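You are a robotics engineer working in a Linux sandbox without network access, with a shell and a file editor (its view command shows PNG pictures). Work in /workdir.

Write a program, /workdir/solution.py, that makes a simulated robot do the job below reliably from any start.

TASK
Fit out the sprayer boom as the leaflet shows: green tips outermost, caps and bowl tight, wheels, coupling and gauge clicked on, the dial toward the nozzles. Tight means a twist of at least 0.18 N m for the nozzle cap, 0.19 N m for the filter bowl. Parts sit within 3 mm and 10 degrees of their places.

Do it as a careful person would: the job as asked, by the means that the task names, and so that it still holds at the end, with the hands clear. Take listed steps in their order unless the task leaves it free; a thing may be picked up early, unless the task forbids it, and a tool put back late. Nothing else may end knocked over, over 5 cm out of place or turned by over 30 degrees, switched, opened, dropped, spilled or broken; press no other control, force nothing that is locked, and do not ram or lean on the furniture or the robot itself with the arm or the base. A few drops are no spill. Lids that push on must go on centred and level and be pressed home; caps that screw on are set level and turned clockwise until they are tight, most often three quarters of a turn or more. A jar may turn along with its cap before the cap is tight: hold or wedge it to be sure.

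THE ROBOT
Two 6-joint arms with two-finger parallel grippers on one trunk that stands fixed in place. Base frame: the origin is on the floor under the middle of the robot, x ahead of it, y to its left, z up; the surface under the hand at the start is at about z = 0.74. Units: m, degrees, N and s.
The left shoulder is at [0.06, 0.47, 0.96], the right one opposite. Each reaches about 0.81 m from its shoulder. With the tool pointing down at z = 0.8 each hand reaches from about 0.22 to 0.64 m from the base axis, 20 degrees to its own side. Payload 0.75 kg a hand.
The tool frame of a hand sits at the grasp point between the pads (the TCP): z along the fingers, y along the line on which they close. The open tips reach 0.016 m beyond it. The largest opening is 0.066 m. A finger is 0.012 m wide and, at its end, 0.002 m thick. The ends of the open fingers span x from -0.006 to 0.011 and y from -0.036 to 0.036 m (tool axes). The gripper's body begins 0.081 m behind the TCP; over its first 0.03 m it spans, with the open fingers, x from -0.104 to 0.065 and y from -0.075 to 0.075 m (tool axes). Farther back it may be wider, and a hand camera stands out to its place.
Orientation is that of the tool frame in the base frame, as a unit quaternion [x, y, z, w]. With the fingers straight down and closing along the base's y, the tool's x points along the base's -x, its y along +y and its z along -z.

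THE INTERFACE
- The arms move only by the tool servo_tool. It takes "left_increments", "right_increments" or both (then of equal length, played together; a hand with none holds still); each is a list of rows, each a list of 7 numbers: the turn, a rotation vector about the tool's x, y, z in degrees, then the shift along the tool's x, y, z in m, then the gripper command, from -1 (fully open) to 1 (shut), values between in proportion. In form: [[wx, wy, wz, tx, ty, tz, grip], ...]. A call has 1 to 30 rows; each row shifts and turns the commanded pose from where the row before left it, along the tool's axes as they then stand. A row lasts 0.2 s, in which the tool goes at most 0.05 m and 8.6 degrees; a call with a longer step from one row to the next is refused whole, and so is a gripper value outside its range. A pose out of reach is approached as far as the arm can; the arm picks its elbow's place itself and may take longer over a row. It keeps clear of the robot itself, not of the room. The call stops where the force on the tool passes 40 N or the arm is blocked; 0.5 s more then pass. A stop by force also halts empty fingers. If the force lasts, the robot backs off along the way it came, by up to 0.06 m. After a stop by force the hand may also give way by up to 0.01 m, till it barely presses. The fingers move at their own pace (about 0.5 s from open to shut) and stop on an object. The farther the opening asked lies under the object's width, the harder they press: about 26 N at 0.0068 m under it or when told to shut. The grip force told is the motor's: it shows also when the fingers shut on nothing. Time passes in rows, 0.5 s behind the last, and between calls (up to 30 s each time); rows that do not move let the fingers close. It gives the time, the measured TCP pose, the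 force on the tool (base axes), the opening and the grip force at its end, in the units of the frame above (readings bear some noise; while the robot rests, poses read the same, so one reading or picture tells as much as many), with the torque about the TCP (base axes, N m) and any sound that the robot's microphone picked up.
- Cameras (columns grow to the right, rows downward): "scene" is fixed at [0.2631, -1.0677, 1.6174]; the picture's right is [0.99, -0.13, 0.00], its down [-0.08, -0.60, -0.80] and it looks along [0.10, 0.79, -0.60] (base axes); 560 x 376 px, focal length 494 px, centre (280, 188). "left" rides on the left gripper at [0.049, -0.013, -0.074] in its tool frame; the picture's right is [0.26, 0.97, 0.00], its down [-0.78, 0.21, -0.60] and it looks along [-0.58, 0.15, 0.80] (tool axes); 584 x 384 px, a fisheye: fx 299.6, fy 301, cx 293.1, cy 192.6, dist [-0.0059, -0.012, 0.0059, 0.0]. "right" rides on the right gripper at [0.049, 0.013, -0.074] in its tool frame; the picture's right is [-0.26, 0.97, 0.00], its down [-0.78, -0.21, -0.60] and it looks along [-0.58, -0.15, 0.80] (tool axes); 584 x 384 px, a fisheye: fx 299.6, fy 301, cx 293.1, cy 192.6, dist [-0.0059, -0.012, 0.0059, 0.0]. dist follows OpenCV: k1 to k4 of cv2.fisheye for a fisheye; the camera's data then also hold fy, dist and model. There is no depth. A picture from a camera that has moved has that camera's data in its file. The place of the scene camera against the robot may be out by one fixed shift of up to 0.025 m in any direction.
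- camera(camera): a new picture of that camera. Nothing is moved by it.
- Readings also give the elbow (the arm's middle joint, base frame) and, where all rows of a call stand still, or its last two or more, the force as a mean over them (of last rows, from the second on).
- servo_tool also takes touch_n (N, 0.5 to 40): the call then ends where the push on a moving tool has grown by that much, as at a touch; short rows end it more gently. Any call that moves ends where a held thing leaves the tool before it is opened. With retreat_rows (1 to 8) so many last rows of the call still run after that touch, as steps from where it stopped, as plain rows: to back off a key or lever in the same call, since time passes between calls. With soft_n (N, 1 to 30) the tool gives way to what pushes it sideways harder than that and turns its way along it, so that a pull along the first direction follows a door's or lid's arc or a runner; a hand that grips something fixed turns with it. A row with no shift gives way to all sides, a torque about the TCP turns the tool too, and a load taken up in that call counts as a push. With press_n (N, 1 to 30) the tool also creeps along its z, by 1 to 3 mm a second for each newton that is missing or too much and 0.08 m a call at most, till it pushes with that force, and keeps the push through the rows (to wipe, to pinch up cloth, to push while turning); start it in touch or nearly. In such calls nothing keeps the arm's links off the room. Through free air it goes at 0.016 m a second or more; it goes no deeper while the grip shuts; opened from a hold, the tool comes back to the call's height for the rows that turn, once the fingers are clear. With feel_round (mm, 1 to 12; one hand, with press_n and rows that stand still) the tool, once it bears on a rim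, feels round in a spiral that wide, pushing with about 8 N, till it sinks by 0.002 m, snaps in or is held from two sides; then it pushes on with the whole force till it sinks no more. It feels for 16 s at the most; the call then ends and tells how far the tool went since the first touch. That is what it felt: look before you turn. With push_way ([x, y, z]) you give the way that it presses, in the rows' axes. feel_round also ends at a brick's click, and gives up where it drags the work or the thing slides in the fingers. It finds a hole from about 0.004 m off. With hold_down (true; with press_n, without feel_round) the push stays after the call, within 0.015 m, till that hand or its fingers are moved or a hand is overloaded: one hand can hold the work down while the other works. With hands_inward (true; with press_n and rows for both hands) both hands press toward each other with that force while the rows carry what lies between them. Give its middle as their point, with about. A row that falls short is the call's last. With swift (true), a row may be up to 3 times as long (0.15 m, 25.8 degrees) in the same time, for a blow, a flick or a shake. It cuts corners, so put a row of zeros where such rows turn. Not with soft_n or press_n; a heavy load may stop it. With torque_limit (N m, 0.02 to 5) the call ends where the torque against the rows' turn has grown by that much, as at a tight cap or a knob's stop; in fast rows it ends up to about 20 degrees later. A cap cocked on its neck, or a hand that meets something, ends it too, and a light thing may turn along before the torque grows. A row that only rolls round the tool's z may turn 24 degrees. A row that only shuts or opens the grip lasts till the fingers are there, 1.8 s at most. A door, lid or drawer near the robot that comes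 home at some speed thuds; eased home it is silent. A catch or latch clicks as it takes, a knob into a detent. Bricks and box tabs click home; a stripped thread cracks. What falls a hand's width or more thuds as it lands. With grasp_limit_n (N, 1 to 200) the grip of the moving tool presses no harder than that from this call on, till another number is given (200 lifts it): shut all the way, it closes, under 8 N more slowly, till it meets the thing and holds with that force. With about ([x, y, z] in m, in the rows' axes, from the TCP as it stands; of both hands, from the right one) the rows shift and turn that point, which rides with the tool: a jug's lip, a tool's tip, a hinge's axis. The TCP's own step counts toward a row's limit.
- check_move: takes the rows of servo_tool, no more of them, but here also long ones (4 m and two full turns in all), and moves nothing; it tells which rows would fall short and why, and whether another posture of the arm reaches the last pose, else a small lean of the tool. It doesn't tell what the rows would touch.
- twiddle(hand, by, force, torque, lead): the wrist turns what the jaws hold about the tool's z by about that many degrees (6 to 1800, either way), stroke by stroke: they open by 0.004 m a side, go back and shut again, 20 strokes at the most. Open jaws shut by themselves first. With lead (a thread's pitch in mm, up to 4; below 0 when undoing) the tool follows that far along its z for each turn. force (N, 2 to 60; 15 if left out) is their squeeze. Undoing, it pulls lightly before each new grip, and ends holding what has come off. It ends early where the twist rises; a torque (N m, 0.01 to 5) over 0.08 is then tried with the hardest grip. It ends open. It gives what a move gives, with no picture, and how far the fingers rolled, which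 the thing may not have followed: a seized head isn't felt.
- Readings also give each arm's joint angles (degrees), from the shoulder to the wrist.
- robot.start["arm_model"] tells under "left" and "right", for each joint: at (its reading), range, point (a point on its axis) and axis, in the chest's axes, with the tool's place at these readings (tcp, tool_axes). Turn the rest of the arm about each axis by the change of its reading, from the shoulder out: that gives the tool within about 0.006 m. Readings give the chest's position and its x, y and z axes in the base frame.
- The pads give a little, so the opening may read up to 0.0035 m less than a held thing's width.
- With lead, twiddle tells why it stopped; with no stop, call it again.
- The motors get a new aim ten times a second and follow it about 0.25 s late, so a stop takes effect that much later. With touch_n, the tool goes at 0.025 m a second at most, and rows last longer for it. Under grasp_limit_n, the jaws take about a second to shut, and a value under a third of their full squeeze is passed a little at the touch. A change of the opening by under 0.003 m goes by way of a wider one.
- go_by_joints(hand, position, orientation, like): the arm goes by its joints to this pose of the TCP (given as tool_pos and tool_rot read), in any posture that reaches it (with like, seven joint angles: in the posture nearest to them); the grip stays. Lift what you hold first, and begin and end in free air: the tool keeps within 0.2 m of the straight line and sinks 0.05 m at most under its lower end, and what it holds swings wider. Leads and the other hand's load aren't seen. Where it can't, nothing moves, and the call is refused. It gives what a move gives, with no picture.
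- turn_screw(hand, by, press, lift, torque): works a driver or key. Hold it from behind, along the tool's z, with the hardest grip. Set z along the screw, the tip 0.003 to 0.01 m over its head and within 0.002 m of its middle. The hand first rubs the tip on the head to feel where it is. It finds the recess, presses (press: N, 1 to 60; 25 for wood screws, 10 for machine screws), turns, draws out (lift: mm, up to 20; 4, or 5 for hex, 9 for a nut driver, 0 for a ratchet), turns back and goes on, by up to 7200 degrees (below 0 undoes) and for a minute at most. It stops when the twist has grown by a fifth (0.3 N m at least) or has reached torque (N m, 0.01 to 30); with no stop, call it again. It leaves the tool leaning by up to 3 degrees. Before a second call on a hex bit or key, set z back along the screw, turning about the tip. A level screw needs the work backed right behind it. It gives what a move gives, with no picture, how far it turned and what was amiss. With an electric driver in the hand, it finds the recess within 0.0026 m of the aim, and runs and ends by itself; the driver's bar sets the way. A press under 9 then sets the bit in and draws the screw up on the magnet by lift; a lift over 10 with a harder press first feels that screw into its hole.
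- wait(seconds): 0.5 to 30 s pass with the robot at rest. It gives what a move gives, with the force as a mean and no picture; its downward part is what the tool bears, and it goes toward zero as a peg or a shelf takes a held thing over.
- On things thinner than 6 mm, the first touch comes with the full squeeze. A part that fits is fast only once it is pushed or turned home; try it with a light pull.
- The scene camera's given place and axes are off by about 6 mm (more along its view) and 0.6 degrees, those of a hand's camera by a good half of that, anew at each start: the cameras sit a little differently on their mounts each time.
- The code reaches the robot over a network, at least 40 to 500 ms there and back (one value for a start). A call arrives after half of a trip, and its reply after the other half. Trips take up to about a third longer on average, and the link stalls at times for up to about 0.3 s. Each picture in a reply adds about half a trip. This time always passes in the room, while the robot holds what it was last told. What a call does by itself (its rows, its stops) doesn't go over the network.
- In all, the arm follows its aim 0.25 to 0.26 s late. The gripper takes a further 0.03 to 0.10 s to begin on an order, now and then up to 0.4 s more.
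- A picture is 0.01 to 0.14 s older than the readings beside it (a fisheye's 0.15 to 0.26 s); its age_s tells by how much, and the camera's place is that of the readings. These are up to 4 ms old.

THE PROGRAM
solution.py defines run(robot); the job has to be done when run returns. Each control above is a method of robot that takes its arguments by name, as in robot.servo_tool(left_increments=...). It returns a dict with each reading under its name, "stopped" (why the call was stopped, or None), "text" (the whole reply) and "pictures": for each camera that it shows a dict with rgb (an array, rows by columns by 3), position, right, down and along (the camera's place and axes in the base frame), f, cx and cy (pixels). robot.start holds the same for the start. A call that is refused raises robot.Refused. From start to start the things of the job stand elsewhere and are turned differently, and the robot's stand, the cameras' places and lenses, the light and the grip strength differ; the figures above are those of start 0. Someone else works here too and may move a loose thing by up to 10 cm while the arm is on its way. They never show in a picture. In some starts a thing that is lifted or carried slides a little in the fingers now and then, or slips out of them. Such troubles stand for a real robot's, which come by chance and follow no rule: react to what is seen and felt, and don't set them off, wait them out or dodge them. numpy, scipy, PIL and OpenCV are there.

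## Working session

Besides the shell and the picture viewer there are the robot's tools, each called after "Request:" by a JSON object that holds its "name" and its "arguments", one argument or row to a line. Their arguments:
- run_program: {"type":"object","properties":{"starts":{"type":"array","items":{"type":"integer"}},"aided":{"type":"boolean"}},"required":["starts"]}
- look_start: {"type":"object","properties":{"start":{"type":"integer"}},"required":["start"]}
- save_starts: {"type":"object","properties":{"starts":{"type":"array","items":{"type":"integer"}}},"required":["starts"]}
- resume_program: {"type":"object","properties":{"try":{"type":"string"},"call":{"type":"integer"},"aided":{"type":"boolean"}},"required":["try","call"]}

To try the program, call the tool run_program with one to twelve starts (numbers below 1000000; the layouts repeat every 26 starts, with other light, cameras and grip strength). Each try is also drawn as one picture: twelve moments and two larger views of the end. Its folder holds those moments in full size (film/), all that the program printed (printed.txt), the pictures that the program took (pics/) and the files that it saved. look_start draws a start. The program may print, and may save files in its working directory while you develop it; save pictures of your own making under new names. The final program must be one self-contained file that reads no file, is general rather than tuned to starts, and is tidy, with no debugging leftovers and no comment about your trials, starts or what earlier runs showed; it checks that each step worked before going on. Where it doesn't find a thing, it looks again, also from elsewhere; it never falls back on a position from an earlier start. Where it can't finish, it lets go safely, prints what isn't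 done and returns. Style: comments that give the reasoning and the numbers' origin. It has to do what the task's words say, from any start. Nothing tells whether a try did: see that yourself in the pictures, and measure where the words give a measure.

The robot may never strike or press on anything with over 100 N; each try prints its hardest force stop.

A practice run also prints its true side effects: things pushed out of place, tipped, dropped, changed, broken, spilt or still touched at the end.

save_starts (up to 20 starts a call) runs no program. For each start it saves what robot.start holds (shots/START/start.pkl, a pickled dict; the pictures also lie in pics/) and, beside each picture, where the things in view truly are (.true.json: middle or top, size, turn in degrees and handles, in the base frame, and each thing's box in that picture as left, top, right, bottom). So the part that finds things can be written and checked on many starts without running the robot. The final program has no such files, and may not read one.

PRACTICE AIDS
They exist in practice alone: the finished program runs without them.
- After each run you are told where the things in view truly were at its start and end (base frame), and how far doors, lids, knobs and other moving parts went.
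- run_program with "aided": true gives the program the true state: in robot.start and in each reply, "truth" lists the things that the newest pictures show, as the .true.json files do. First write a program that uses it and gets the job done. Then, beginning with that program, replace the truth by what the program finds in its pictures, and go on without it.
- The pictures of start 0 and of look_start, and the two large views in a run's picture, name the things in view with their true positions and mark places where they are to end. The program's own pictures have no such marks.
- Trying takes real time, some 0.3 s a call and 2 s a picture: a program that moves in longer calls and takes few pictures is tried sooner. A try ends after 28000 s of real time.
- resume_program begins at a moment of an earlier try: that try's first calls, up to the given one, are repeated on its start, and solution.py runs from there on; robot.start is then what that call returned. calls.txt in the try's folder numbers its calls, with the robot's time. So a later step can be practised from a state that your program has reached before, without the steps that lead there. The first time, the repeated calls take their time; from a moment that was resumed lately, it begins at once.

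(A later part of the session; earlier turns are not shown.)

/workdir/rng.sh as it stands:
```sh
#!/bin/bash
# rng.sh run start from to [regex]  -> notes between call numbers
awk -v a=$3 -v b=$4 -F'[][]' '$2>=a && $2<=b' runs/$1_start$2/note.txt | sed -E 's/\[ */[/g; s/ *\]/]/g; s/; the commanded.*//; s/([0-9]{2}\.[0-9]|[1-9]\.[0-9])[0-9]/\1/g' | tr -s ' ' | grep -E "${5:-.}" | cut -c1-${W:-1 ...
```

View /workdir/v/a.png

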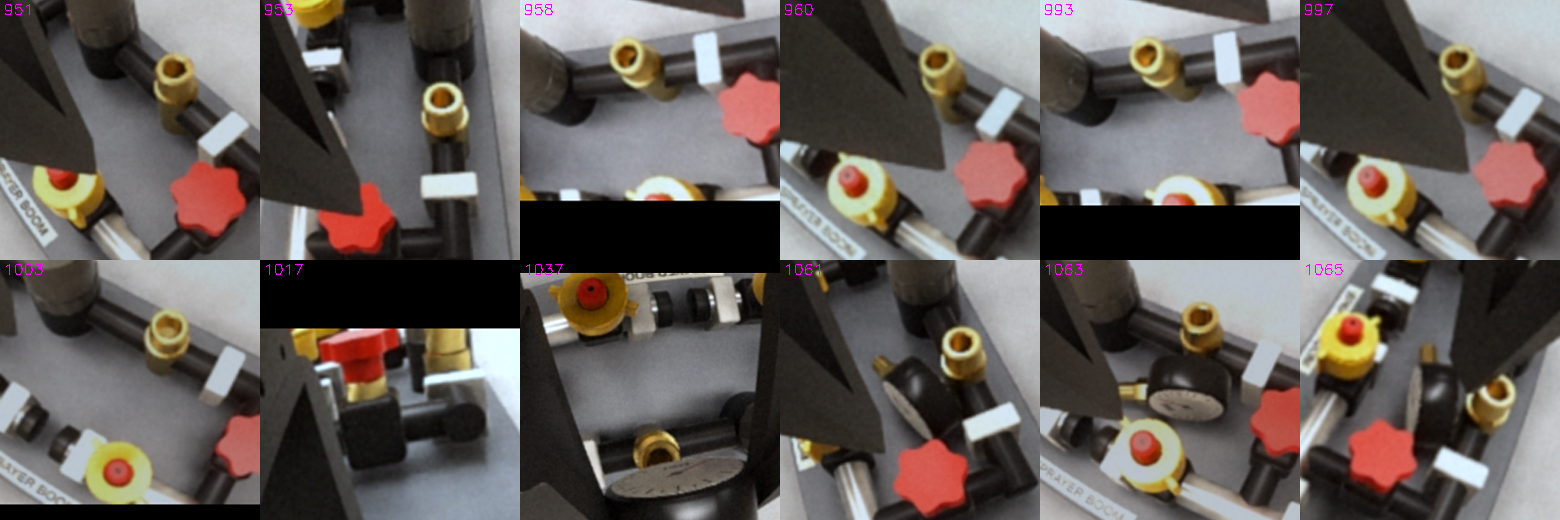

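```bash
cd /workdir && ./rng.sh 025 172 1020 1066 | cut -c1-260 | head -120
```

```text
[1022] pick gauge [0.52 -0.36 0.75] right direct 4.1 pitch 48 lean 42 open 58.0
[1025] boom 0.59 99 [-0.27 -0.34 0.15] [0.1 -0.01 0.14]
[1027] boom 0.0 0 [-0. -0. -0.] [0. 0. 0.]
[1027] guess gauge 91 10 [(398, (0.51), (0.41)), (864, (0.55), (0.72))] [-0.77 0.18 0.05] 1
[1027] guess gauge 91 11 [(318, (0.49), (0.34)), (864, (0.51), (0.71))] [3.3 1.6 -0.07] 4
[1027] moved [3.0 0.1 -0.61] [-0.56 0.06 0.9] tilt 91 TRUE none
[1028] settle [1.1 -0.38 1.3] [-3.2 -1.9 1.4]
[1029] settle [0.41 -0.35 0.02] [-2.6 -2.2 1.7]
[1030] feel 49.0 2.8
[1031] shut 48.1 28.1 pinch [-0.66 0.35 -4.3]
[1033] boom 0.16 1 [-0. 0.54 -0.21] [-0.01 -0.01 -0.03]
[1033] slid? 0.38 0.38 1.0
[1033] held 0.38 w 48.1 pinch [-0.96 0.28 -8.6] dfoot [-2.6 0.2 -7.0] drot [0.59 -3.8 -0.87] TRUE none
[1037] boom 0.56 270 [-0.22 0. -0.97] [0.04 -0.01 -0.01]
[1037] slid? 0.43 0.46 1.0
[1037] held 0.43 w 48.1 pinch [-1.2 -0.25 -5.7] dfoot [1.3 -0.72 4.8] drot [0.09 2.8 0.19] TRUE none
[1038] over foot [-0.04 -1.2 24.3] goal 23.9 F [-0.3, -1.0, -4.0] w 48.1
[1039] over foot [0.77 -1.2 20.2] goal 20.2 F [-2.7, -3.2, 0.3] w 48.1
[1040] push foot [1.6 1. 16.5] goal 12.2 F [-0.9, -1.1, 3.7] w 48.1
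[1041] stir foot [1.7 -3.0 15.0] goal 16.5 F [4.5, 3.2, -0.2] w 47.9
[1042] push foot [4.0 -3.4 14.5] goal 7.0 F [-4.2, -6.4, 8.3] w 47.8
[1043] stir foot [-0.06 -0.57 13.2] goal 14.5 F [2.3, 2.2, -1.0] w 47.6
[1044] push foot [-0.92 1.0 5.7] goal 5.2 F [-1.1, -0.3, 1.0] w 47.6
[1045] push foot [-2.2 2.1 0.2] goal -0.5 F [-0.9, -0.3, 2.6] w 47.6
[1046] bear 6 foot [-3.8 2.2 -0.86] goal 0.2 F [1.6, 1.7, 1.1] w 47.6
[1047] bear 9 foot [-2.3 2.1 -1.3] goal -0.86 F [-1.5, -3.2, 12.6] w 47.6
[1048] bear 12 foot [-2.2 2.3 -1.4] goal -1.3 F [-0.9, -1.2, 16.0] w 47.6
[1049] bear 15 foot [-2.0 2.2 -1.5] goal -1.4 F [-0.5, -1.6, 17.1] w 47.6
[1050] bear 18 foot [-1.4 2.3 -2.0] goal -1.5 F [1.7, 0.3, 18.1] w 47.6
[1051] bear 21 foot [-1.4 1.9 -2.8] goal -2.0 F [3.1, 1.7, 21.4] w 47.7
[1052] bear 24 foot [-0.63 1.6 -3.7] goal -2.8 F [4.5, 2.2, 21.3] w 47.6
[1053] stir foot [-24.7 -4.0 -35.2] goal -3.7 F [-3.1, 0.7, 6.8] w 47.5
[1061] boom 0.54 534 [0.15 -0.4 -1.0] [0.21 0.11 0.03]
[1061] seated 0.13 -0.3 -392 [0.16 -0.05 12.] [-0.34 0.35 154.2]
[1061] seated 0.13 -0.31 -421 [0.04 -0.18 12.8] [-0.7 0.14 141.2]
[1061] seated 0.07 -0.32 -434 [-0.29 0.18 6.9] [0.83 0.18 148.9]
[1061] seated 0.14 -0.31 -420 [0.01 -0.2 12.6] [-0.78 0.25 141.2]
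[1063] boom 0.61 623 [-0.33 0.01 -0.41] [-0.05 -0.18 -0.06]
[1063] seated 0.04 -0.62 -819 [0.02 0.09 3.8] [0.24 0.1 121.5]
[1063] seated 0.08 -0.69 -912 [-3.8 3.3 -1.3] [11.9 7.5 109.0]
[1063] seated 0.09 -0.63 -846 [-0.01 -0.42 13.0] [-0.42 0.09 -12.5]
[1063] seated 0.09 -0.63 -852 [-0.35 -2.0 12.3] [-4.1 -0.39 -9.6]
[1063] seated 0.09 -0.63 -844 [0.08 -0.54 13.2] [-0.48 -0.22 -12.2]
[1063] seated 0.08 -0.56 -783 [-7.2 -6.3 11.3] [-10.9 4.1 -16.6]
[1063] seated 0.07 -0.63 -837 [-0.05 0.11 -3.6] [0.66 -0.39 118.5]
[1063] seated 0.08 -0.66 -855 [1. -2.0 -3.0] [4.5 0.1 106.8]
[1063] REVIEW gauge at -32 mm along the boom 2 none home False fast False False TRUE none
[1063] SEAT gauge at -32 mm along the boom 6 t 2452.3
[1065] boom 0.53 772 [0.17 -0.09 -1.0] [0.05 0.21 -0.02]
[1065] search right [0.47 -0.24] 0.11 [np.int64(2), np.int64(1), np.int64(0), np.int64(0), np.int64(0), np.int64(0), np.int64(0), np.int64(0), np.int64(0), np.int64(0), n
```

```bash
cd /workdir && cat src/80_job.py
```

```text
# ---------------------------------------------------------------- handling a part

class Hold:
    """A part in a hand."""

    FORCE = 30      # N; naming a force also makes the jaws shut gently

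    def __init__(self, crew, arm, thing, grasp):
        self.crew, self.arm, self.thing, self.kind, self.grasp = crew, arm, thing, thing.kind, grasp
        self.in_hand, self.width, self.carried = inv(arm.hand) @ thing.pose, grasp.width, False
        self.pinch = UP * apply(grasp.pose, -4 * MM * UP)[2]    # the point of its axis between the pads

    @property
    def pose(self):
        return self.arm.hand @ self.in_hand

    @property
    def points(self):
        return apply(self.in_hand, self.kind.shape.points)

    def hand_for(self, pose):
        return pose @ inv(self.in_hand)

    def height_over(self, pose):
        return (self.pose - pose)[2, 3]

    def cost_at(self, pose, relief):
        """What speaks against letting the part go at a pose. The last 3 mm it can drop."""
        return pose_cost(self.arm, relief, self.hand_for(raised(pose, 3 * MM)), hand_skin(self.grasp.opening))

    def state(self, tag, end):  #D
        arm = self.arm  #D
        note('    ' + tag, 'foot', (self.pose - end)[:3, 3] / MM, 'goal', (arm.goal @ self.in_hand - end)[2, 3] / MM, 'F', arm.reply[arm.side + '_contact_force'], 'w', arm.width / MM)  #D
  #D
    def grip(self):
        if self.width and not self.thing.standing:      # feel first: a hard grip on a rim would shoot the part away
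            self.arm.set_opening(0, grasp_limit_n=4)
            note('    feel', self.arm.width / MM, self.arm.reply[self.arm.side + '_grip_force'])  #D
            self.check()
        self.arm.set_opening(0, grasp_limit_n=self.FORCE)
        note('    shut', self.arm.width / MM, self.arm.reply[self.arm.side + '_grip_force'], 'pinch', apply(self.in_hand, self.pinch) / MM)  #D
        self.width = self.width or max(self.arm.width, 9 * MM)      # a rescue is content with any hold
        self.check()

    def check(self):
        """The pads give, so the opening reads up to 3.5 mm under the part's width."""
        if not -4.5 * MM < self.arm.width - self.width < 3 * MM:
            raise Trouble(f"the {self.kind.name} is not in the hand as it should be")

    def lift(self, height):
        self.carried = True
        self.arm.go(raised(self.arm.hand, height), 6 * MM, rest=1)
        self.look()

    def loosen(self):
        self.arm.relax()
        self.arm.set_opening(max(self.grasp.opening, self.arm.width + 4 * MM))
        self.carried = False

    def release(self):
        self.loosen()
        hand = self.arm.hand
        self.arm.go(raised(hand, max(30 * MM, (self.crew.over(hand) - hand)[2, 3])), 7 * MM)

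    def push(self, pose, height):
        """Sends the part to a height over a pose, and tells by how much it stays above that."""
        self.arm.go(self.hand_for(raised(pose, height)), 2 * MM, free=False)
        self.state('push', pose)  #D
        self.check()
        return self.height_over(pose) - height

    def bear(self, pose, force, spiral=0.0):
        """Presses the part down where it rests, and maybe slides it round in a spiral that widens to a radius."""
        hand = self.hand_for(raised(pose, self.height_over(pose)))
        shares = np.linspace(0.25, 1, 24 * (spiral > 0))
        circling = [shift(yaw_matrix(8 * np.pi * share)[:, 0] * share * spiral) @ hand for share in shares]
        self.arm.follow(circling + [hand], free=False, push=force)
        self.state('stir' if spiral else 'bear %d' % force, pose)  #D
        self.check()

    def look(self, trust=1.2):
        """Measures how the part sits between the fingers.

        A far slide is believed only if it explains the picture better by the factor trust, as shade can mimic one.
        """
        self.check()
        arm, shape, pinch, axis = self.arm, self.kind.shape, apply(self.in_hand, self.pinch), self.in_hand[:3, 2]
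        if abs(axis[1]) > 0.3:      # pinched askew, just to be laid elsewhere
            return
        glance = self.crew.glance(arm, [(shape, self.pose)])
        # The pads centre the part and square it up; it can only slide between them, pivot in the pinch and roll.
        hand = arm.hand
        pose = hand @ shift(-EY * pinch[1]) @ turn_about(pinch, swing(axis, axis * [1, 0, 1])) @ self.in_hand
        axes = np.kron(np.eye(2), hand[:3, :3].T)
        axes[:3, :3] = np.cross(hand[:3, 1], pose[:3, 2]), hand[:3, 1], pose[:3, 2]
        roll = (6 if self.kind.period else 0.1) * DEG       # a round part's does not show, and must not drift
        belief = axes.T @ spread(2 * DEG, 4 * DEG, roll, 1.5 * MM, 0.5 * MM, 1.5 * MM) @ axes

        def fitted(start):
            return Fit([(glance.view, glance.scene)], shape, start, belief, (12, 6, 3), self.pinch)

        def merit(fit):
            distance = norm(apply(fit.pose, shape.centre) - glance.view.eye)
            return max(0, glance.match(shape, fit.pose)[0]) / distance ** 2 * fit.share ** 0.3

        fit, pivot = fitted(pose), apply(hand, pinch)
        slid = max((fitted(turn_about(pivot, rot(hand[:3, 1] * turn * DEG)) @ pose @ shift(-UP * drop * MM))
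                    for turn, drop in ((0, 5), (0, 10), (18, 2), (-18, 2), (40, 2), (-40, 2))), key=merit)
        note('      slid?', round(fit.share, 2), round(slid.share, 2), round(merit(slid) / (merit(fit) + 1e-9), 2))  #D
        if merit(slid) > trust * merit(fit) and slid.share > fit.share:
            fit = fitted(slid.pose)
        new = inv(hand) @ fit.pose  #D
        note('    held', round(fit.share, 2), 'w', arm.width / MM, 'pinch', apply(new, self.pinch) / MM, 'dfoot', (new - self.in_hand)[:3, 3] / MM, 'drot', rotvec(new @ inv(self.in_hand)) / DEG, true(apply(fit.pose, shape.centre)))  #D
        keep(glance.view, Thing(self.kind, fit.pose))  #D
        if fit.share < 0.17:
            raise Trouble(f"the picture does not show how the {self.kind.name} is held")
        self.in_hand = inv(hand) @ fit.pose


class Screwing:
    """Screws a held part down, stroke by stroke. Turns count clockwise from how it was set on.

    The hand often has to lean, so it circles the thread's axis instead of rolling about its own.
    """

    WIDE = 52 * MM      # an opening that clears the bowl and a cap's wings
    STEP = 12 * DEG     # a seated thread gains 0.03 N m a degree, so no step can strip it
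    FREE, TIGHT = 0.1, 0.21     # N m: the most that a running thread shows, and a little over the task's twist

    def __init__(self, hold, seat, end):
        self.hold, self.arm, self.relief = hold, hold.arm, hold.crew.relief()
        self.pose, self.midway = raised(end, hold.height_over(end)), raised(end, seat.proud / 2)
        self.hand_turn, self.turned = 0.0, 0.0
        self.friction = []      # torques read while nothing resisted: the joints' own friction

    def hand_at(self, turn):
        return self.hold.hand_for(self.pose @ frame(yaw_matrix(-turn)))

    def room(self, sense):
        """The turn up to which the arm and the boom let the hand go, clockwise (1) or back (-1)."""
        hands = [self.hand_at(sense * turn * DEG) for turn in range(6, 121, 6)]
        costs = np.array([pose_cost(self.arm, self.relief, hand, hand_skin(self.WIDE), 5 * MM) for hand in hands])
        return sense * 6 * DEG * np.cumprod(costs < min(21, costs[:4].max() + 1.5)).sum()

    def turn_to(self, turn, step, **options):
        turns = np.linspace(self.hand_turn, turn, int(abs(turn - self.hand_turn) / step) + 2)[1:]
        self.hand_turn = turn
        return self.arm.follow([self.hand_at(turn) for turn in turns], **options)

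    def stroke(self):
        """Turns in steps, lightly pressed so that the thread takes, until it resists; gives the highest twist.

        Pads that slip walk off the part sideways, which also ends the stroke.
        """
        way, place, twists = self.room(1) - self.hand_turn, self.hold.pose[:3, 3], [0.0]
        count = max(2, int(np.ceil(way / self.STEP)))
        for _ in range(count):
            moved = self.turn_to(self.hand_turn + way / count, 5 * DEG, free=False, push=4)
            torque = self.arm.torque_about(self.pose[:3, 3])
            twists.append(torque - np.median(self.friction[-5:] or [torque]))
            if twists[-1] < self.FREE:
                self.friction.append(torque)
                self.turned += way / count
            note('    step', round(self.hand_turn / DEG), round(self.turned / DEG), 'twist', twists[-1], 'T', torque, self.arm.reply[self.arm.side + '_wrist_torque'][2], 'F', self.arm.force, 'w', self.arm.width / MM, 'drift', (self.hold.pose[:3, 3] - place) / MM)  #D
            if (not moved or twists[-1] > self.TIGHT or min(twists[-2:]) > self.FREE
                    or norm(level(self.hold.pose[:3, 3] - place)) > 4.5 * MM):
                break
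        return max(twists[-2:])

    def regrip(self):
        """Opens, swings back and grips again: a cap clear of its wings or, if that leaves no stroke, on their ends."""
        hold, arm = self.hold, self.arm
        arm.relax()
        arm.set_opening(self.WIDE)
        if hold.kind is CAP or self.turned > 900 * DEG: arm.look(); note('    yaw', round((rotvec(self.pose)[2] - self.turned) / DEG), true(apply(self.pose, hold.kind.shape.centre)))  #D
        self.pose, hold.in_hand, hold.width = self.midway, inv(hold.grasp.pose), hold.grasp.width
        starts = np.arange(self.room(-1), self.room(1) - 14 * DEG, 3 * DEG)
        if hold.kind is CAP:
            wings = self.pose[:3, :3] @ yaw_matrix(-self.turned)[:, 0]
            along = np.array([abs(self.hand_at(turn)[:3, 1] @ wings) for turn in starts])
            between, on_ends = starts[along < np.sin(38 * DEG)], starts[along > np.cos(6 * DEG)]
            starts, hold.width = (between, hold.width) if len(between) else (on_ends, np.ptp(CAP.shape.points[:, 0]))
        if len(starts) == 0:
            raise Trouble(f"there is no room to turn the {hold.kind.name}")
        self.turn_to(starts[0] - 4 * DEG, 7 * DEG)
        self.turn_to(starts[0], 5 * DEG)
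        self.friction = self.friction[-2:] + [arm.torque_about(self.pose[:3, 3])]
        note('    regrip', round(starts[0] / DEG), 'friction', np.array(self.friction))  #D
        if norm((arm.hand - self.hand_at(starts[0]))[:3, 3]) > 2 * MM:
            arm.settle(self.hand_at(starts[0]), 2 * MM)
        hold.grip()

    def tighten(self, limit):
        """Goes on until the part has withstood the twist in two grips in a row; gives up at a limit of turn."""
        withstood = 0
        for _ in range(45):
            before = self.turned
            tight = self.stroke() > self.TIGHT
            withstood = tight + withstood * (self.turned - before < 1.5 * self.STEP)
            if withstood == 2 or self.turned > limit:
                break
            self.regrip()
        return withstood > 0


class Job(Crew):
    """Works through the leaflet."""

    TRIES = 7       # for a seat; a part that is moved or slips costs one or two

    def __init__(self, robot):
        super().__init__(robot)
        self.hold, self.last_seen, self.tried = None, None, []
        self.done, self.disturbed, self.doubted = set(), set(), set()       # disturbed: worked on since it was seen
        self.fast = dict.fromkeys(SEATS, False)     # as far as feel and sound tell
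        self.tries, self.turned = dict.fromkeys(SEATS, 0), dict.fromkeys(SEATS, 0.0)

    # --- getting a part

    def choose(self, seat):
        """The handiest part for a seat. If one has been moved or dropped, it is looked for first."""
        kind = seat.kind
        needed = sum(other.kind is kind and other not in self.bench.fitted for other in SEATS)
        distances = 0 * self.spots[:, 0] if self.last_seen is None else norm(level(self.spots - self.last_seen))
        self.search(0.04 + np.exp(-(distances / 0.13) ** 2), lambda: len(self.stock(kind)) >= needed, [kind])
        things = self.stock(kind) or [thing for thing in self.bench.things if thing.kind is kind]
        if not things:
            self.tries[seat] += 2
            for thing in list(self.bench.things):       # one of them may have been taken for another kind
                if thing.kind.hue == kind.hue and thing in self.bench.things:
                    self.inspect(self.nearest_arm(thing), thing)
            raise Trouble(f"no {kind.name} is to be seen")
        return min(things, key=lambda thing: Planner(self.arms, self.bench, thing, seat).direct.cost)

    def inspect(self, arm, thing, hand=None):
        """Looks at a part and its neighbours from the side, then from over the planned grip or from another side."""
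        self.last_seen, over = thing.centre, arm.hand if hand is None else self.over(hand)
        self.stand_back(arm, thing.centre, over)
        aslant = self.glance(arm)
        if hand is None:
            self.stand_back(arm, thing.centre, arm.hand)
        else:
            self.travel(arm, over)
        close = self.glance(arm)
        before = thing.pose  #D
        self.bench.examine(thing, aslant, close)
        note('    moved', (thing.pose - before)[:3, 3] / MM, rotvec(thing.pose @ inv(before)) / DEG, 'tilt', round(angle_between(thing.pose[:3, 2], UP) / DEG), true(thing.centre))  #D
        keep(aslant.view, thing); keep(close.view, thing)  #D
        for glance in aslant, close:
            self.bench.notice(glance, but=thing)
        if thing not in self.bench.things:
            raise Trouble(f"the {thing.kind.name} is not where it was thought to be")

    def approach(self, thing, seat, plan=Planner.best):
        """Plans a part's next move and takes the hand over it; plans anew if the close look differs."""
        for again in range(4):
            planner = Planner(self.arms, self.bench, thing, seat)
            move = plan(planner)
            if move.cost == np.inf:
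                if again:
                    raise Trouble(f"no hand gets at the {thing.kind.name}")
                self.inspect(self.nearest_arm(thing), thing)
                continue
            before, points = planner.start @ move.grasp.pose, hand_skin(move.grasp.opening)
            planned, self.tried = pose_cost(move.arm, planner.relief, before, points), [before]
            note('  pick', thing.kind.name, thing.centre, move.arm.side, 'direct' if move is planner.direct else 'rescue' if move.end is None else 'relay %d' % (angle_between(move.end[:3, 2], UP) / DEG), round(move.cost, 1), 'pitch', round(angle_between(move.grasp.pose[:3, 2], -UP) / DEG), 'lean', round(angle_between(before[:3, 2], -UP) / DEG), 'open', move.grasp.opening / MM)  #D
            centre = thing.centre
            self.inspect(move.arm, thing, before)
            hand = thing.pose @ move.grasp.pose
            apart, bent = norm(level((hand - before)[:3, 3])), norm(rotvec(hand @ inv(before)))
            cost = pose_cost(move.arm, self.relief(thing), raised(hand, max(0, (before - hand)[2, 3])), points)
< truncated lines 274-276 >
...re.
            if norm(thing.centre - centre) < (2 if again else 0.7) * MM and bent < 8 * DEG:
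                grasp = move.grasp._replace(pose=inv(thing.pose) @ shift(level(thing.centre - centre) / 2) @ before)
                return move._replace(grasp=grasp), move is planner.direct
        raise Trouble(f"the pictures disagree on how the {thing.kind.name} rests")

    def take(self, arm, thing, grasp):
        """Comes down on a part and grips it. The aim is corrected above its neighbours, above itself and at the end."""
        hand, arm.opening = thing.pose @ grasp.pose, grasp.opening
        over_part = apply(thing.pose, thing.kind.shape.points)[:, 2].max() - hand[2, 3] + 8 * MM
        over_others = self.relief(thing).rise(apply(hand, hand_skin(grasp.opening)), 6 * MM) + 4 * MM
        if over_others > over_part:
            arm.settle(raised(hand, over_others), np.array([1.2, 1.2, 2.5]) * MM)
        arm.settle(raised(hand, over_part), 2 * MM)
        arm.settle(hand, np.array([2 if thing.standing else 1.2, 1.2, 1.5]) * MM)
        self.hold = Hold(self, arm, thing, grasp)
        self.hold.grip()

    def pick_up(self, thing, move):
        self.take(move.arm, thing, move.grasp)
        self.bench.things.remove(thing)
        self.hold.lift(25 * MM)

    def hemmed_in(self):
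        """The parts on the boom's plate that would be hard to get at once the boom fills up."""
        relief = Relief(self.bench.fixtures() + [(seat.kind.shape, seat.pose(self.boom.pose))
                                                 for seat in SEATS if seat.joint == LOOSE])
        return [thing for thing in self.bench.things if thing.kind.grips and self.boom.near(thing.centre, 15 * MM)
                and all(Choices(arm, relief, thing.kind, thing.pose).costs.min() > 3 for arm in self.arms)]

    def lay_aside(self, thing):
        seat = next(seat for seat in SEATS if seat.kind is thing.kind)
        self.pick_up(thing, self.approach(thing, seat, Planner.rescue)[0])
        self.put_away()

    def fetch(self, seat):
        """Gets a part into a hand that can take it to the seat; gives the pose in which it is to end there."""
        thing = self.choose(seat)
        for _ in range(Planner.STAGES + 2):
            move, direct = self.approach(thing, seat)
            self.pick_up(thing, move)
            if direct:
                return move.end
            if move.end is None:
                self.put_away()
            else:
                self.lower(self.carry(move.end, 15 * MM))
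        raise Trouble(f"the {thing.kind.name} does not stay as it is set down")

    def carry(self, pose, height, any_spin=True, proud=0.0):
        """Takes the held part to a height over a pose, and sees whether it has slid on the way.

        Gives that pose, turned about the upright if a slide calls for it. proud: how far above it the hand will let go.
        """
        hold, relief = self.hold, self.relief()
        for tolerated in np.array([6, 8, 12]) * DEG:
            spins = np.arange(-180, 180, 12) * DEG if any_spin else np.zeros(1)
            poses = [turn_about(apply(pose, hold.kind.shape.centre), yaw_matrix(spin)) @ pose for spin in spins]
            costs = [hold.cost_at(raised(pose, proud), relief) for pose in poses] + abs(spins) / (12 * DEG)
            if costs.min() == np.inf:
                break
            pose = poses[costs.argmin()]
            hand = hold.hand_for(raised(pose, height))
            self.travel(hold.arm, hand, hold.points)
            hold.look()
            slide = norm(rotvec(hold.hand_for(pose) @ inv(hand)))
            if slide < tolerated and hold.cost_at(raised(pose, proud), relief) < np.inf:
                return pose
        raise Trouble(f"the {hold.kind.name} has slid too far in the fingers")

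    def lower(self, pose):
        """Lowers the part until the bench holds it back, and lets go.

        In free air the hand's lag stays under 1.5 mm, and the force under 2.5 N.
        """
        hold = self.hold
        try:
            hold.arm.settle(raised(hold.hand_for(pose), 5 * MM), 2 * MM)
        except Trouble:
            self.bench.bumps = self.bench.bumps[-1:] + [pose[:3, 3]]
            raise
        for depth in (1, 3, 5, 7):
            if hold.push(pose, -depth * MM) / (1.5 * MM) + hold.arm.force[2] / 2.5 > 2:
                break
        hold.thing.pose = pose
        self.bench.things.append(hold.thing)
        self.let_go()

    def put_away(self):
        """Lays the held part on a free spot: as it rested before if the hand can do that, else as it hangs."""
        hold, relief = self.hold, self.relief()
        spots = free_spots(self.bench, relief, lambda place: norm(place - hold.pose[:3, 3])
                           + 3 * abs(norm(place - hold.arm.shoulder) - 0.52), 6)
        for turn in hold.thing.pose[:3, :3], hold.pose[:3, :3]:
            rest = hold.kind.laid(turn)
            poses = [upright(*spot[:2], yaw) @ rest for spot in spots for yaw in np.arange(0, 360, 20) * DEG]
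            costs = [hold.cost_at(pose, relief) + 3 * norm(level((pose - hold.pose)[:3, 3])) for pose in poses]
            if min(costs) < np.inf:
                pose, hold.width = poses[np.argmin(costs)], hold.arm.width
                self.travel(hold.arm, hold.hand_for(raised(pose, 20 * MM)), hold.points)
                with contextlib.suppress(Trouble):
                    hold.look()
                if hold.cost_at(pose, relief) < np.inf:
                    return self.lower(pose)
        raise Trouble(f"there is no place to lay the {hold.kind.name}")

    def let_go(self):
        self.last_seen = self.hold.pose[:3, 3]
        self.hold.release()
        self.hold = None

    # --- fitting it

    def slide_on(self, seat, end):
        """Lowers the part in short steps, feeling round where it catches; tells whether it went on."""
        hold, stirs = self.hold, 4
        while hold.height_over(end) > seat.proud + Seat.SLACK:
            held_back = hold.push(end, max(hold.height_over(end) - 8 * MM, seat.proud - 2 * MM))
            if held_back > 4 * MM and hold.height_over(end) > seat.proud + Seat.SLACK:
                if stirs == 0:
                    return False
                before = hold.height_over(end)
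                hold.bear(end, 5, 3 * MM)
                stirs = stirs - 1 if hold.height_over(end) < before - 1 * MM else 0
        return True

    def insert(self, seat, end):
        """Sets the part over its seat by a picture that shows both, and lowers it; if it catches, looks again."""
        hold, headroom = self.hold, (25 if seat.kind is CAP else 10) * MM     # a cap has the tip to clear
        for _ in range(4):
            self.disturbed.add(seat)
            end = self.carry(end, seat.depth + headroom, seat.any_spin, seat.proud)
            for height in (6 * MM, 3 * MM):
                hold.arm.go(hold.hand_for(raised(end, seat.depth + height)), 2.5 * MM)
                hold.state('over', end)  #D
            went_on = self.slide_on(seat, end)
            if went_on and (seat.kind is not CAP or self.tip_shows(*seat.under)):
                hold.carried = False
                return end
            hold.arm.go(raised(hold.arm.hand, seat.depth + 8 * MM - hold.height_over(end)), 3 * MM, rest=1)
            if went_on:
                raise Trouble(f"no tip shows through the {seat.name}")
            hold.look(trust=1.03)
        raise Trouble(f"the {seat.name} does not go on")

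    def tip_shows(self, seat):
        """Whether a tip, which has lain loose for a while, pokes through the held cap. It is doubted only once.

        Its likeness is over 0.05 if it is there, and about -0.4 if it is not.
        """
        hold, view = self.hold, self.view(self.hold.arm, [(CAP.shape, self.hold.pose)])
        glance = Glance(view, [hold.arm.fingers(view), (BOOM, self.boom.pose), (CAP.shape, hold.pose)])
        note('    tip shows', glance.match(seat.kind.shape, seat.pose(self.boom.pose), 2)[1:3])  #D
        if seat in self.doubted or glance.match(seat.kind.shape, seat.pose(self.boom.pose), 2)[1] > -0.15:
            return True
        self.doubted.add(seat)
        return False

    def retake(self, seat):
        """Grips a part that is on its seat but not home; one that sits askew or spins freely is set on anew."""
        thing = self.bench.fitted.pop(seat)
        self.disturbed.add(seat)
        move = Planner(self.arms, self.bench, thing, seat).in_place()
        self.tried = [thing.pose @ move.grasp.pose]
        if move.cost == np.inf:
            raise Trouble(f"no hand gets at the {seat.name}")
        self.bench.fitted[seat], move.arm.opening = thing, FULL_OPENING
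        self.travel(move.arm, self.over(thing.pose @ move.grasp.pose))
        self.view(move.arm)
        del self.bench.fitted[seat]
        self.take(move.arm, thing, move.grasp)
        on_thread, spinning = self.turned[seat] > 60 * DEG, self.turned[seat] > seat.thread
        if (on_thread or seat.has(self.boom.pose, thing.pose, seat.proud)) and not spinning:
            return frame(swing(thing.pose[:3, 2], UP) @ thing.pose[:3, :3], seat.pose(self.boom.pose)[:3, 3])
        self.hold.lift(seat.depth + 8 * MM)
        self.turned[seat] = 0.0
        return self.insert(seat, move.end)

    def click(self, end):
        """Presses harder and harder, until the catch is heard or the fingers slide down the part.

        The wheels and the gauge take about 9 N, the coupling 20 N.
        """
        for force in range(6, 33, 3):
            if self.hold.arm.latched or self.hold.height_over(end) < -10 * MM:
                break
            self.hold.bear(end, force, 1.2 * MM * (force == 27))
        self.hold.loosen()

    def screw(self, seat, end):
        screwing = Screwing(self.hold, seat, end)
        try:
            if self.turned[seat]:       # it may be tight already, so the friction has to be read in the air
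                screwing.regrip()
            return screwing.tighten(seat.thread - self.turned[seat])
        finally:
            self.turned[seat] += screwing.turned

    def attempt(self, seat):
        """One try at a seat, with a new part or with the one that is on it."""
        for arm in self.arms:
            arm.latched = self.fast[seat] and seat in self.bench.fitted     # a catch is heard only once
        self.fast[seat] = False
        self.doubted.discard(seat)
        if seat in self.bench.fitted:
            end = self.retake(seat)
        else:
            end, self.turned[seat] = self.insert(seat, self.fetch(seat)), 0.0
        if seat.joint == CLICKED:
            self.click(end)
        else:
            self.fast[seat] = seat.joint == LOOSE or self.screw(seat, end)
        self.let_go()

    def review(self, seat):
        """Looks how a seat's part sits: from one side, and unless it is plainly home, from a second."""
        arm, shape, home, glances = self.away[0], seat.kind.shape, seat.pose(self.boom.pose), []
        for _ in range(2):
            self.bench.fitted[seat] = Thing(seat.kind, raised(home, seat.proud))     # to be kept clear of
            self.stand_back(arm, apply(home, UP * max(seat.kind.height - 10 * MM, shape.centre[2])), arm.hand)
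            del self.bench.fitted[seat]
            glances.append(self.glance(arm, [(shape, home)]))
            pose = self.bench.seated(seat, glances)
            at_home = pose is not None and seat.has(self.boom.pose, pose, 0)
            if at_home:
                break
        note('  REVIEW', seat.name, len(glances), 'none' if pose is None else ((inv(home) @ pose)[:3, 3] / MM, round(angle_between(pose[:3, 2], UP) / DEG)), 'home', at_home, 'fast', self.fast[seat], arm.latched, true(apply(home, shape.centre)))  #D
        if pose is not None: keep(glances[-1].view, Thing(seat.kind, pose))  #D
        self.disturbed.discard(seat)
        self.done.discard(seat)
        if seat.joint == CLICKED:       # a catch may still take, or let go, as the fingers leave
            self.fast[seat] = arm.latched
        if pose is None:
            self.disturbed.update(seat.under)
            return
        if at_home:
            pose = frame(swing(pose[:3, 2], UP) @ pose[:3, :3], home[:3, 3])
            if self.fast[seat]:
                self.done.add(seat)
        self.bench.fitted[seat] = Thing(seat.kind, pose)

    def tidy_up(self):
        """Frees the hand after a step that went wrong, and looks at the seats that have been worked on."""
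        for tries_left in range(5, -1, -1):
            try:
                if self.hold and self.hold.carried and self.hold.arm.width > 4 * MM and tries_left > 2:
                    self.put_away()
                if self.hold:
                    self.let_go()
                while self.disturbed:
                    self.review(max(self.disturbed, key=SEATS.index))
                return
            except Trouble as trouble:
                note('TROUBLE in tidy_up', trouble)  #D
                if tries_left == 0:
                    raise trouble

    def try_to(self, step, subject):
        self.tried = []
        try:
            step(subject)
        except Trouble as trouble:
            note('TROUBLE', trouble)  #D
            print(f"Setback: {trouble}.")
            self.bench.letdowns += self.tried
        self.tidy_up()

    def fit_out(self):
        """Takes the seats in the leaflet's order, and tries each until it is seen to be done.

        Parts that lie between the pipes are laid aside first, while there is most room and nothing to knock off.
        """
        for _ in range(5):
            for thing in self.hemmed_in()[:1]:
                self.try_to(self.lay_aside, thing)
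        while True:
            ready = [seat for seat in SEATS if seat not in self.done and self.tries[seat] < self.TRIES
                     and all(other in self.bench.fitted for other in seat.under)]
            if not ready:
                return
            self.tries[ready[0]] += 1
            note('SEAT', ready[0].name, self.tries[ready[0]], 't', self.away[0].reply['time_s'])  #D
            self.try_to(self.attempt, ready[0])


def run(robot):
    job = Job(robot)
    failures = Trouble, robot.Refused, ValueError       # the last where a fit or a plan has nothing to go on
    try:
        job.survey()
        note('surveyed', time.process_time(), job.boom.pose[:2, 3], [(t.kind.name, (apply(inv(job.boom.pose), t.centre)[:2] / MM).round().tolist()) for t in job.bench.things if not t.kind.grips])  #D
        job.fit_out()
    except failures as trouble:
        note(traceback.format_exc())  #D
        print(f"Cannot go on: {trouble}.")
        with contextlib.suppress(*failures):
            job.tidy_up()
    for arm in job.away:
        with contextlib.suppress(*failures):
            job.park(arm)
    undone = [seat.name for seat in SEATS if seat not in job.done]
    print("Not done: " + "; ".join(undone) + "." if undone else "The boom is fitted out.")
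```

```bash
cd /workdir && cat rng.sh; ls; ls tries 2>/dev/null | tail -20
```

```text
#!/bin/bash
# rng.sh run start from to [regex]  -> notes between call numbers
awk -v a=$3 -v b=$4 -F'[][]' '$2>=a && $2<=b' runs/$1_start$2/note.txt | sed -E 's/\[ */[/g; s/ *\]/]/g; s/; the commanded.*//; s/([0-9]{2}\.[0-9]|[1-9]\.[0-9])[0-9]/\1/g' | tr -s ' ' | grep -E "${5:-.}" | cut -c1-${W:-170}
__pycache__
a1.py
a2.py
a3.py
a4.py
a5.py
a6.py
a7.py
a8.py
b1.py
b10.py
b11.py
b12.py
b13.py
b14.py
b15.py
b16.py
b17.py
b18.py
b19.py
b2.py
b20.py
b3.py
b4.py
b5.py
b6.py
b7.py
b8.py
b9.py
bak
boomfit.pkl
build.sh
c1.py
c10.py
c11.py
c2.py
c3.py
c4.py
c5.py
c6.py
c7.py
c8.py
c9.py
d1.py
d10.py
d11.py
d2.py
d3.py
d4.py
d5.py
d6.py
d7.py
d8.py
d9.py
dims.py
e1.py
e10.py
e11.py
e2.py
e3.py
e4.py
e5.py
e6.py
e7.py
e8.py
e9.py
ed1.py
ed10.py
ed11.py
ed12.py
ed13.py
ed14.py
ed15.py
ed16.py
ed17.py
ed18.py
ed2.py
ed3.py
ed4.py
ed5.py
ed6.py
ed7.py
ed8.py
ed9.py
edit.py
exp
f1.py
f10.py
f11.py
f12.py
f13.py
f14.py
f15.py
f16.py
f2.py
f3.py
f4.py
f5.py
f6.py
f7.py
f8.py
f9.py
held_6.pkl
held_9.pkl
kin.py
last.png
last.py
lib.py
lint.py
mont.py
note.txt
nt.sh
o1.txt
o2.txt
pdims.py
pics
r1.pkl
r11.pkl
r2.pkl
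r3.pkl
r4.pkl
r8.pkl
r9.pkl
rng.sh
runs
shots
solution.py
src
start0
story.sh
t1.pkl
t2.pkl
up.py
v
```

```bash
cd /workdir && grep -n "class Seat" -A75 src/*.py | cut -d- -f3- | cut -c1-200 | head -110
```

```text
src/70_plan.py:321:class Seat:
    """A part's place on the boom, in mm, with the heights of its foot as it meets its mate,
    when the hand has slid it on as far as it goes without force, and when it is home."""

    SLACK = 2.5 * MM

    def __init__(self, kind, x, y, joint, mouth, slid, home):
        self.kind, self.joint, self.any_spin = kind, joint, kind is not GAUGE
        self.place, self.depth, self.proud = np.array([x, y, home]) * MM, (mouth - home) * MM, (slid - home) * MM
        # The most turn that it can take: the threads run half a turn and three turns, and may take a turn to catch.
        self.thread = {CAP: 700, BOWL: 1900}.get(kind, 0) * DEG
        self.overtravel = 15 * MM if joint == CLICKED else 0.0      # the soft arm presses by being aimed lower
        self.name = f"{kind.name} at {y} mm along the boom"

    def pose(self, boom):
        return boom @ shift(self.place)

    def has(self, boom, pose, height):
        """Whether a part at this pose is on the seat's axis, rightly turned, and no more than a height from home.

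        The task allows 3 mm and 10 degrees; a little is kept back for the error of the pictures.
        """
        off = inv(self.pose(boom)) @ pose
        turn = angle_between(off[:3, 2], UP) if self.any_spin else norm(rotvec(off))
        return norm(off[:2, 3]) < self.SLACK and off[2, 3] < height + self.SLACK and turn < 8 * DEG

    @property
    def under(self):
        """The seat of the part that this one covers, if any."""
        return [seat for seat in SEATS[:SEATS.index(self)] if (seat.place[:2] == self.place[:2]).all()][-1:]


# The fingers meet the nozzle's rim before a strainer is home; it drops the rest of the way.
SEATS = ([Seat(STRAINER, NOZZLE_X, y, LOOSE, 74, 56, 48) for y in NOZZLE_YS]
         + [Seat(GREEN_TIP if abs(y) > 100 else RED_TIP, NOZZLE_X, y, LOOSE, 77, 72, 72) for y in NOZZLE_YS]
         + [Seat(CAP, NOZZLE_X, y, SCREWED, 79.5, 66, 64) for y in NOZZLE_YS]
         + [Seat(SCREEN, FEED_X, FILTER_Y, LOOSE, 60.4, 48, 48), Seat(BOWL, FEED_X, FILTER_Y, SCREWED, 100, 54, 48)]
         + [Seat(WHEEL, VALVE_X, y, CLICKED, 69.7, 59.5, 57) for y in VALVE_YS]
         + [Seat(GAUGE, FEED_X, SOCKET_Y, CLICKED, 67.2, 51.5, 50),
            Seat(COUPLING, FEED_X, PLUG_Y, CLICKED, 71.9, 60, 52)])
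```

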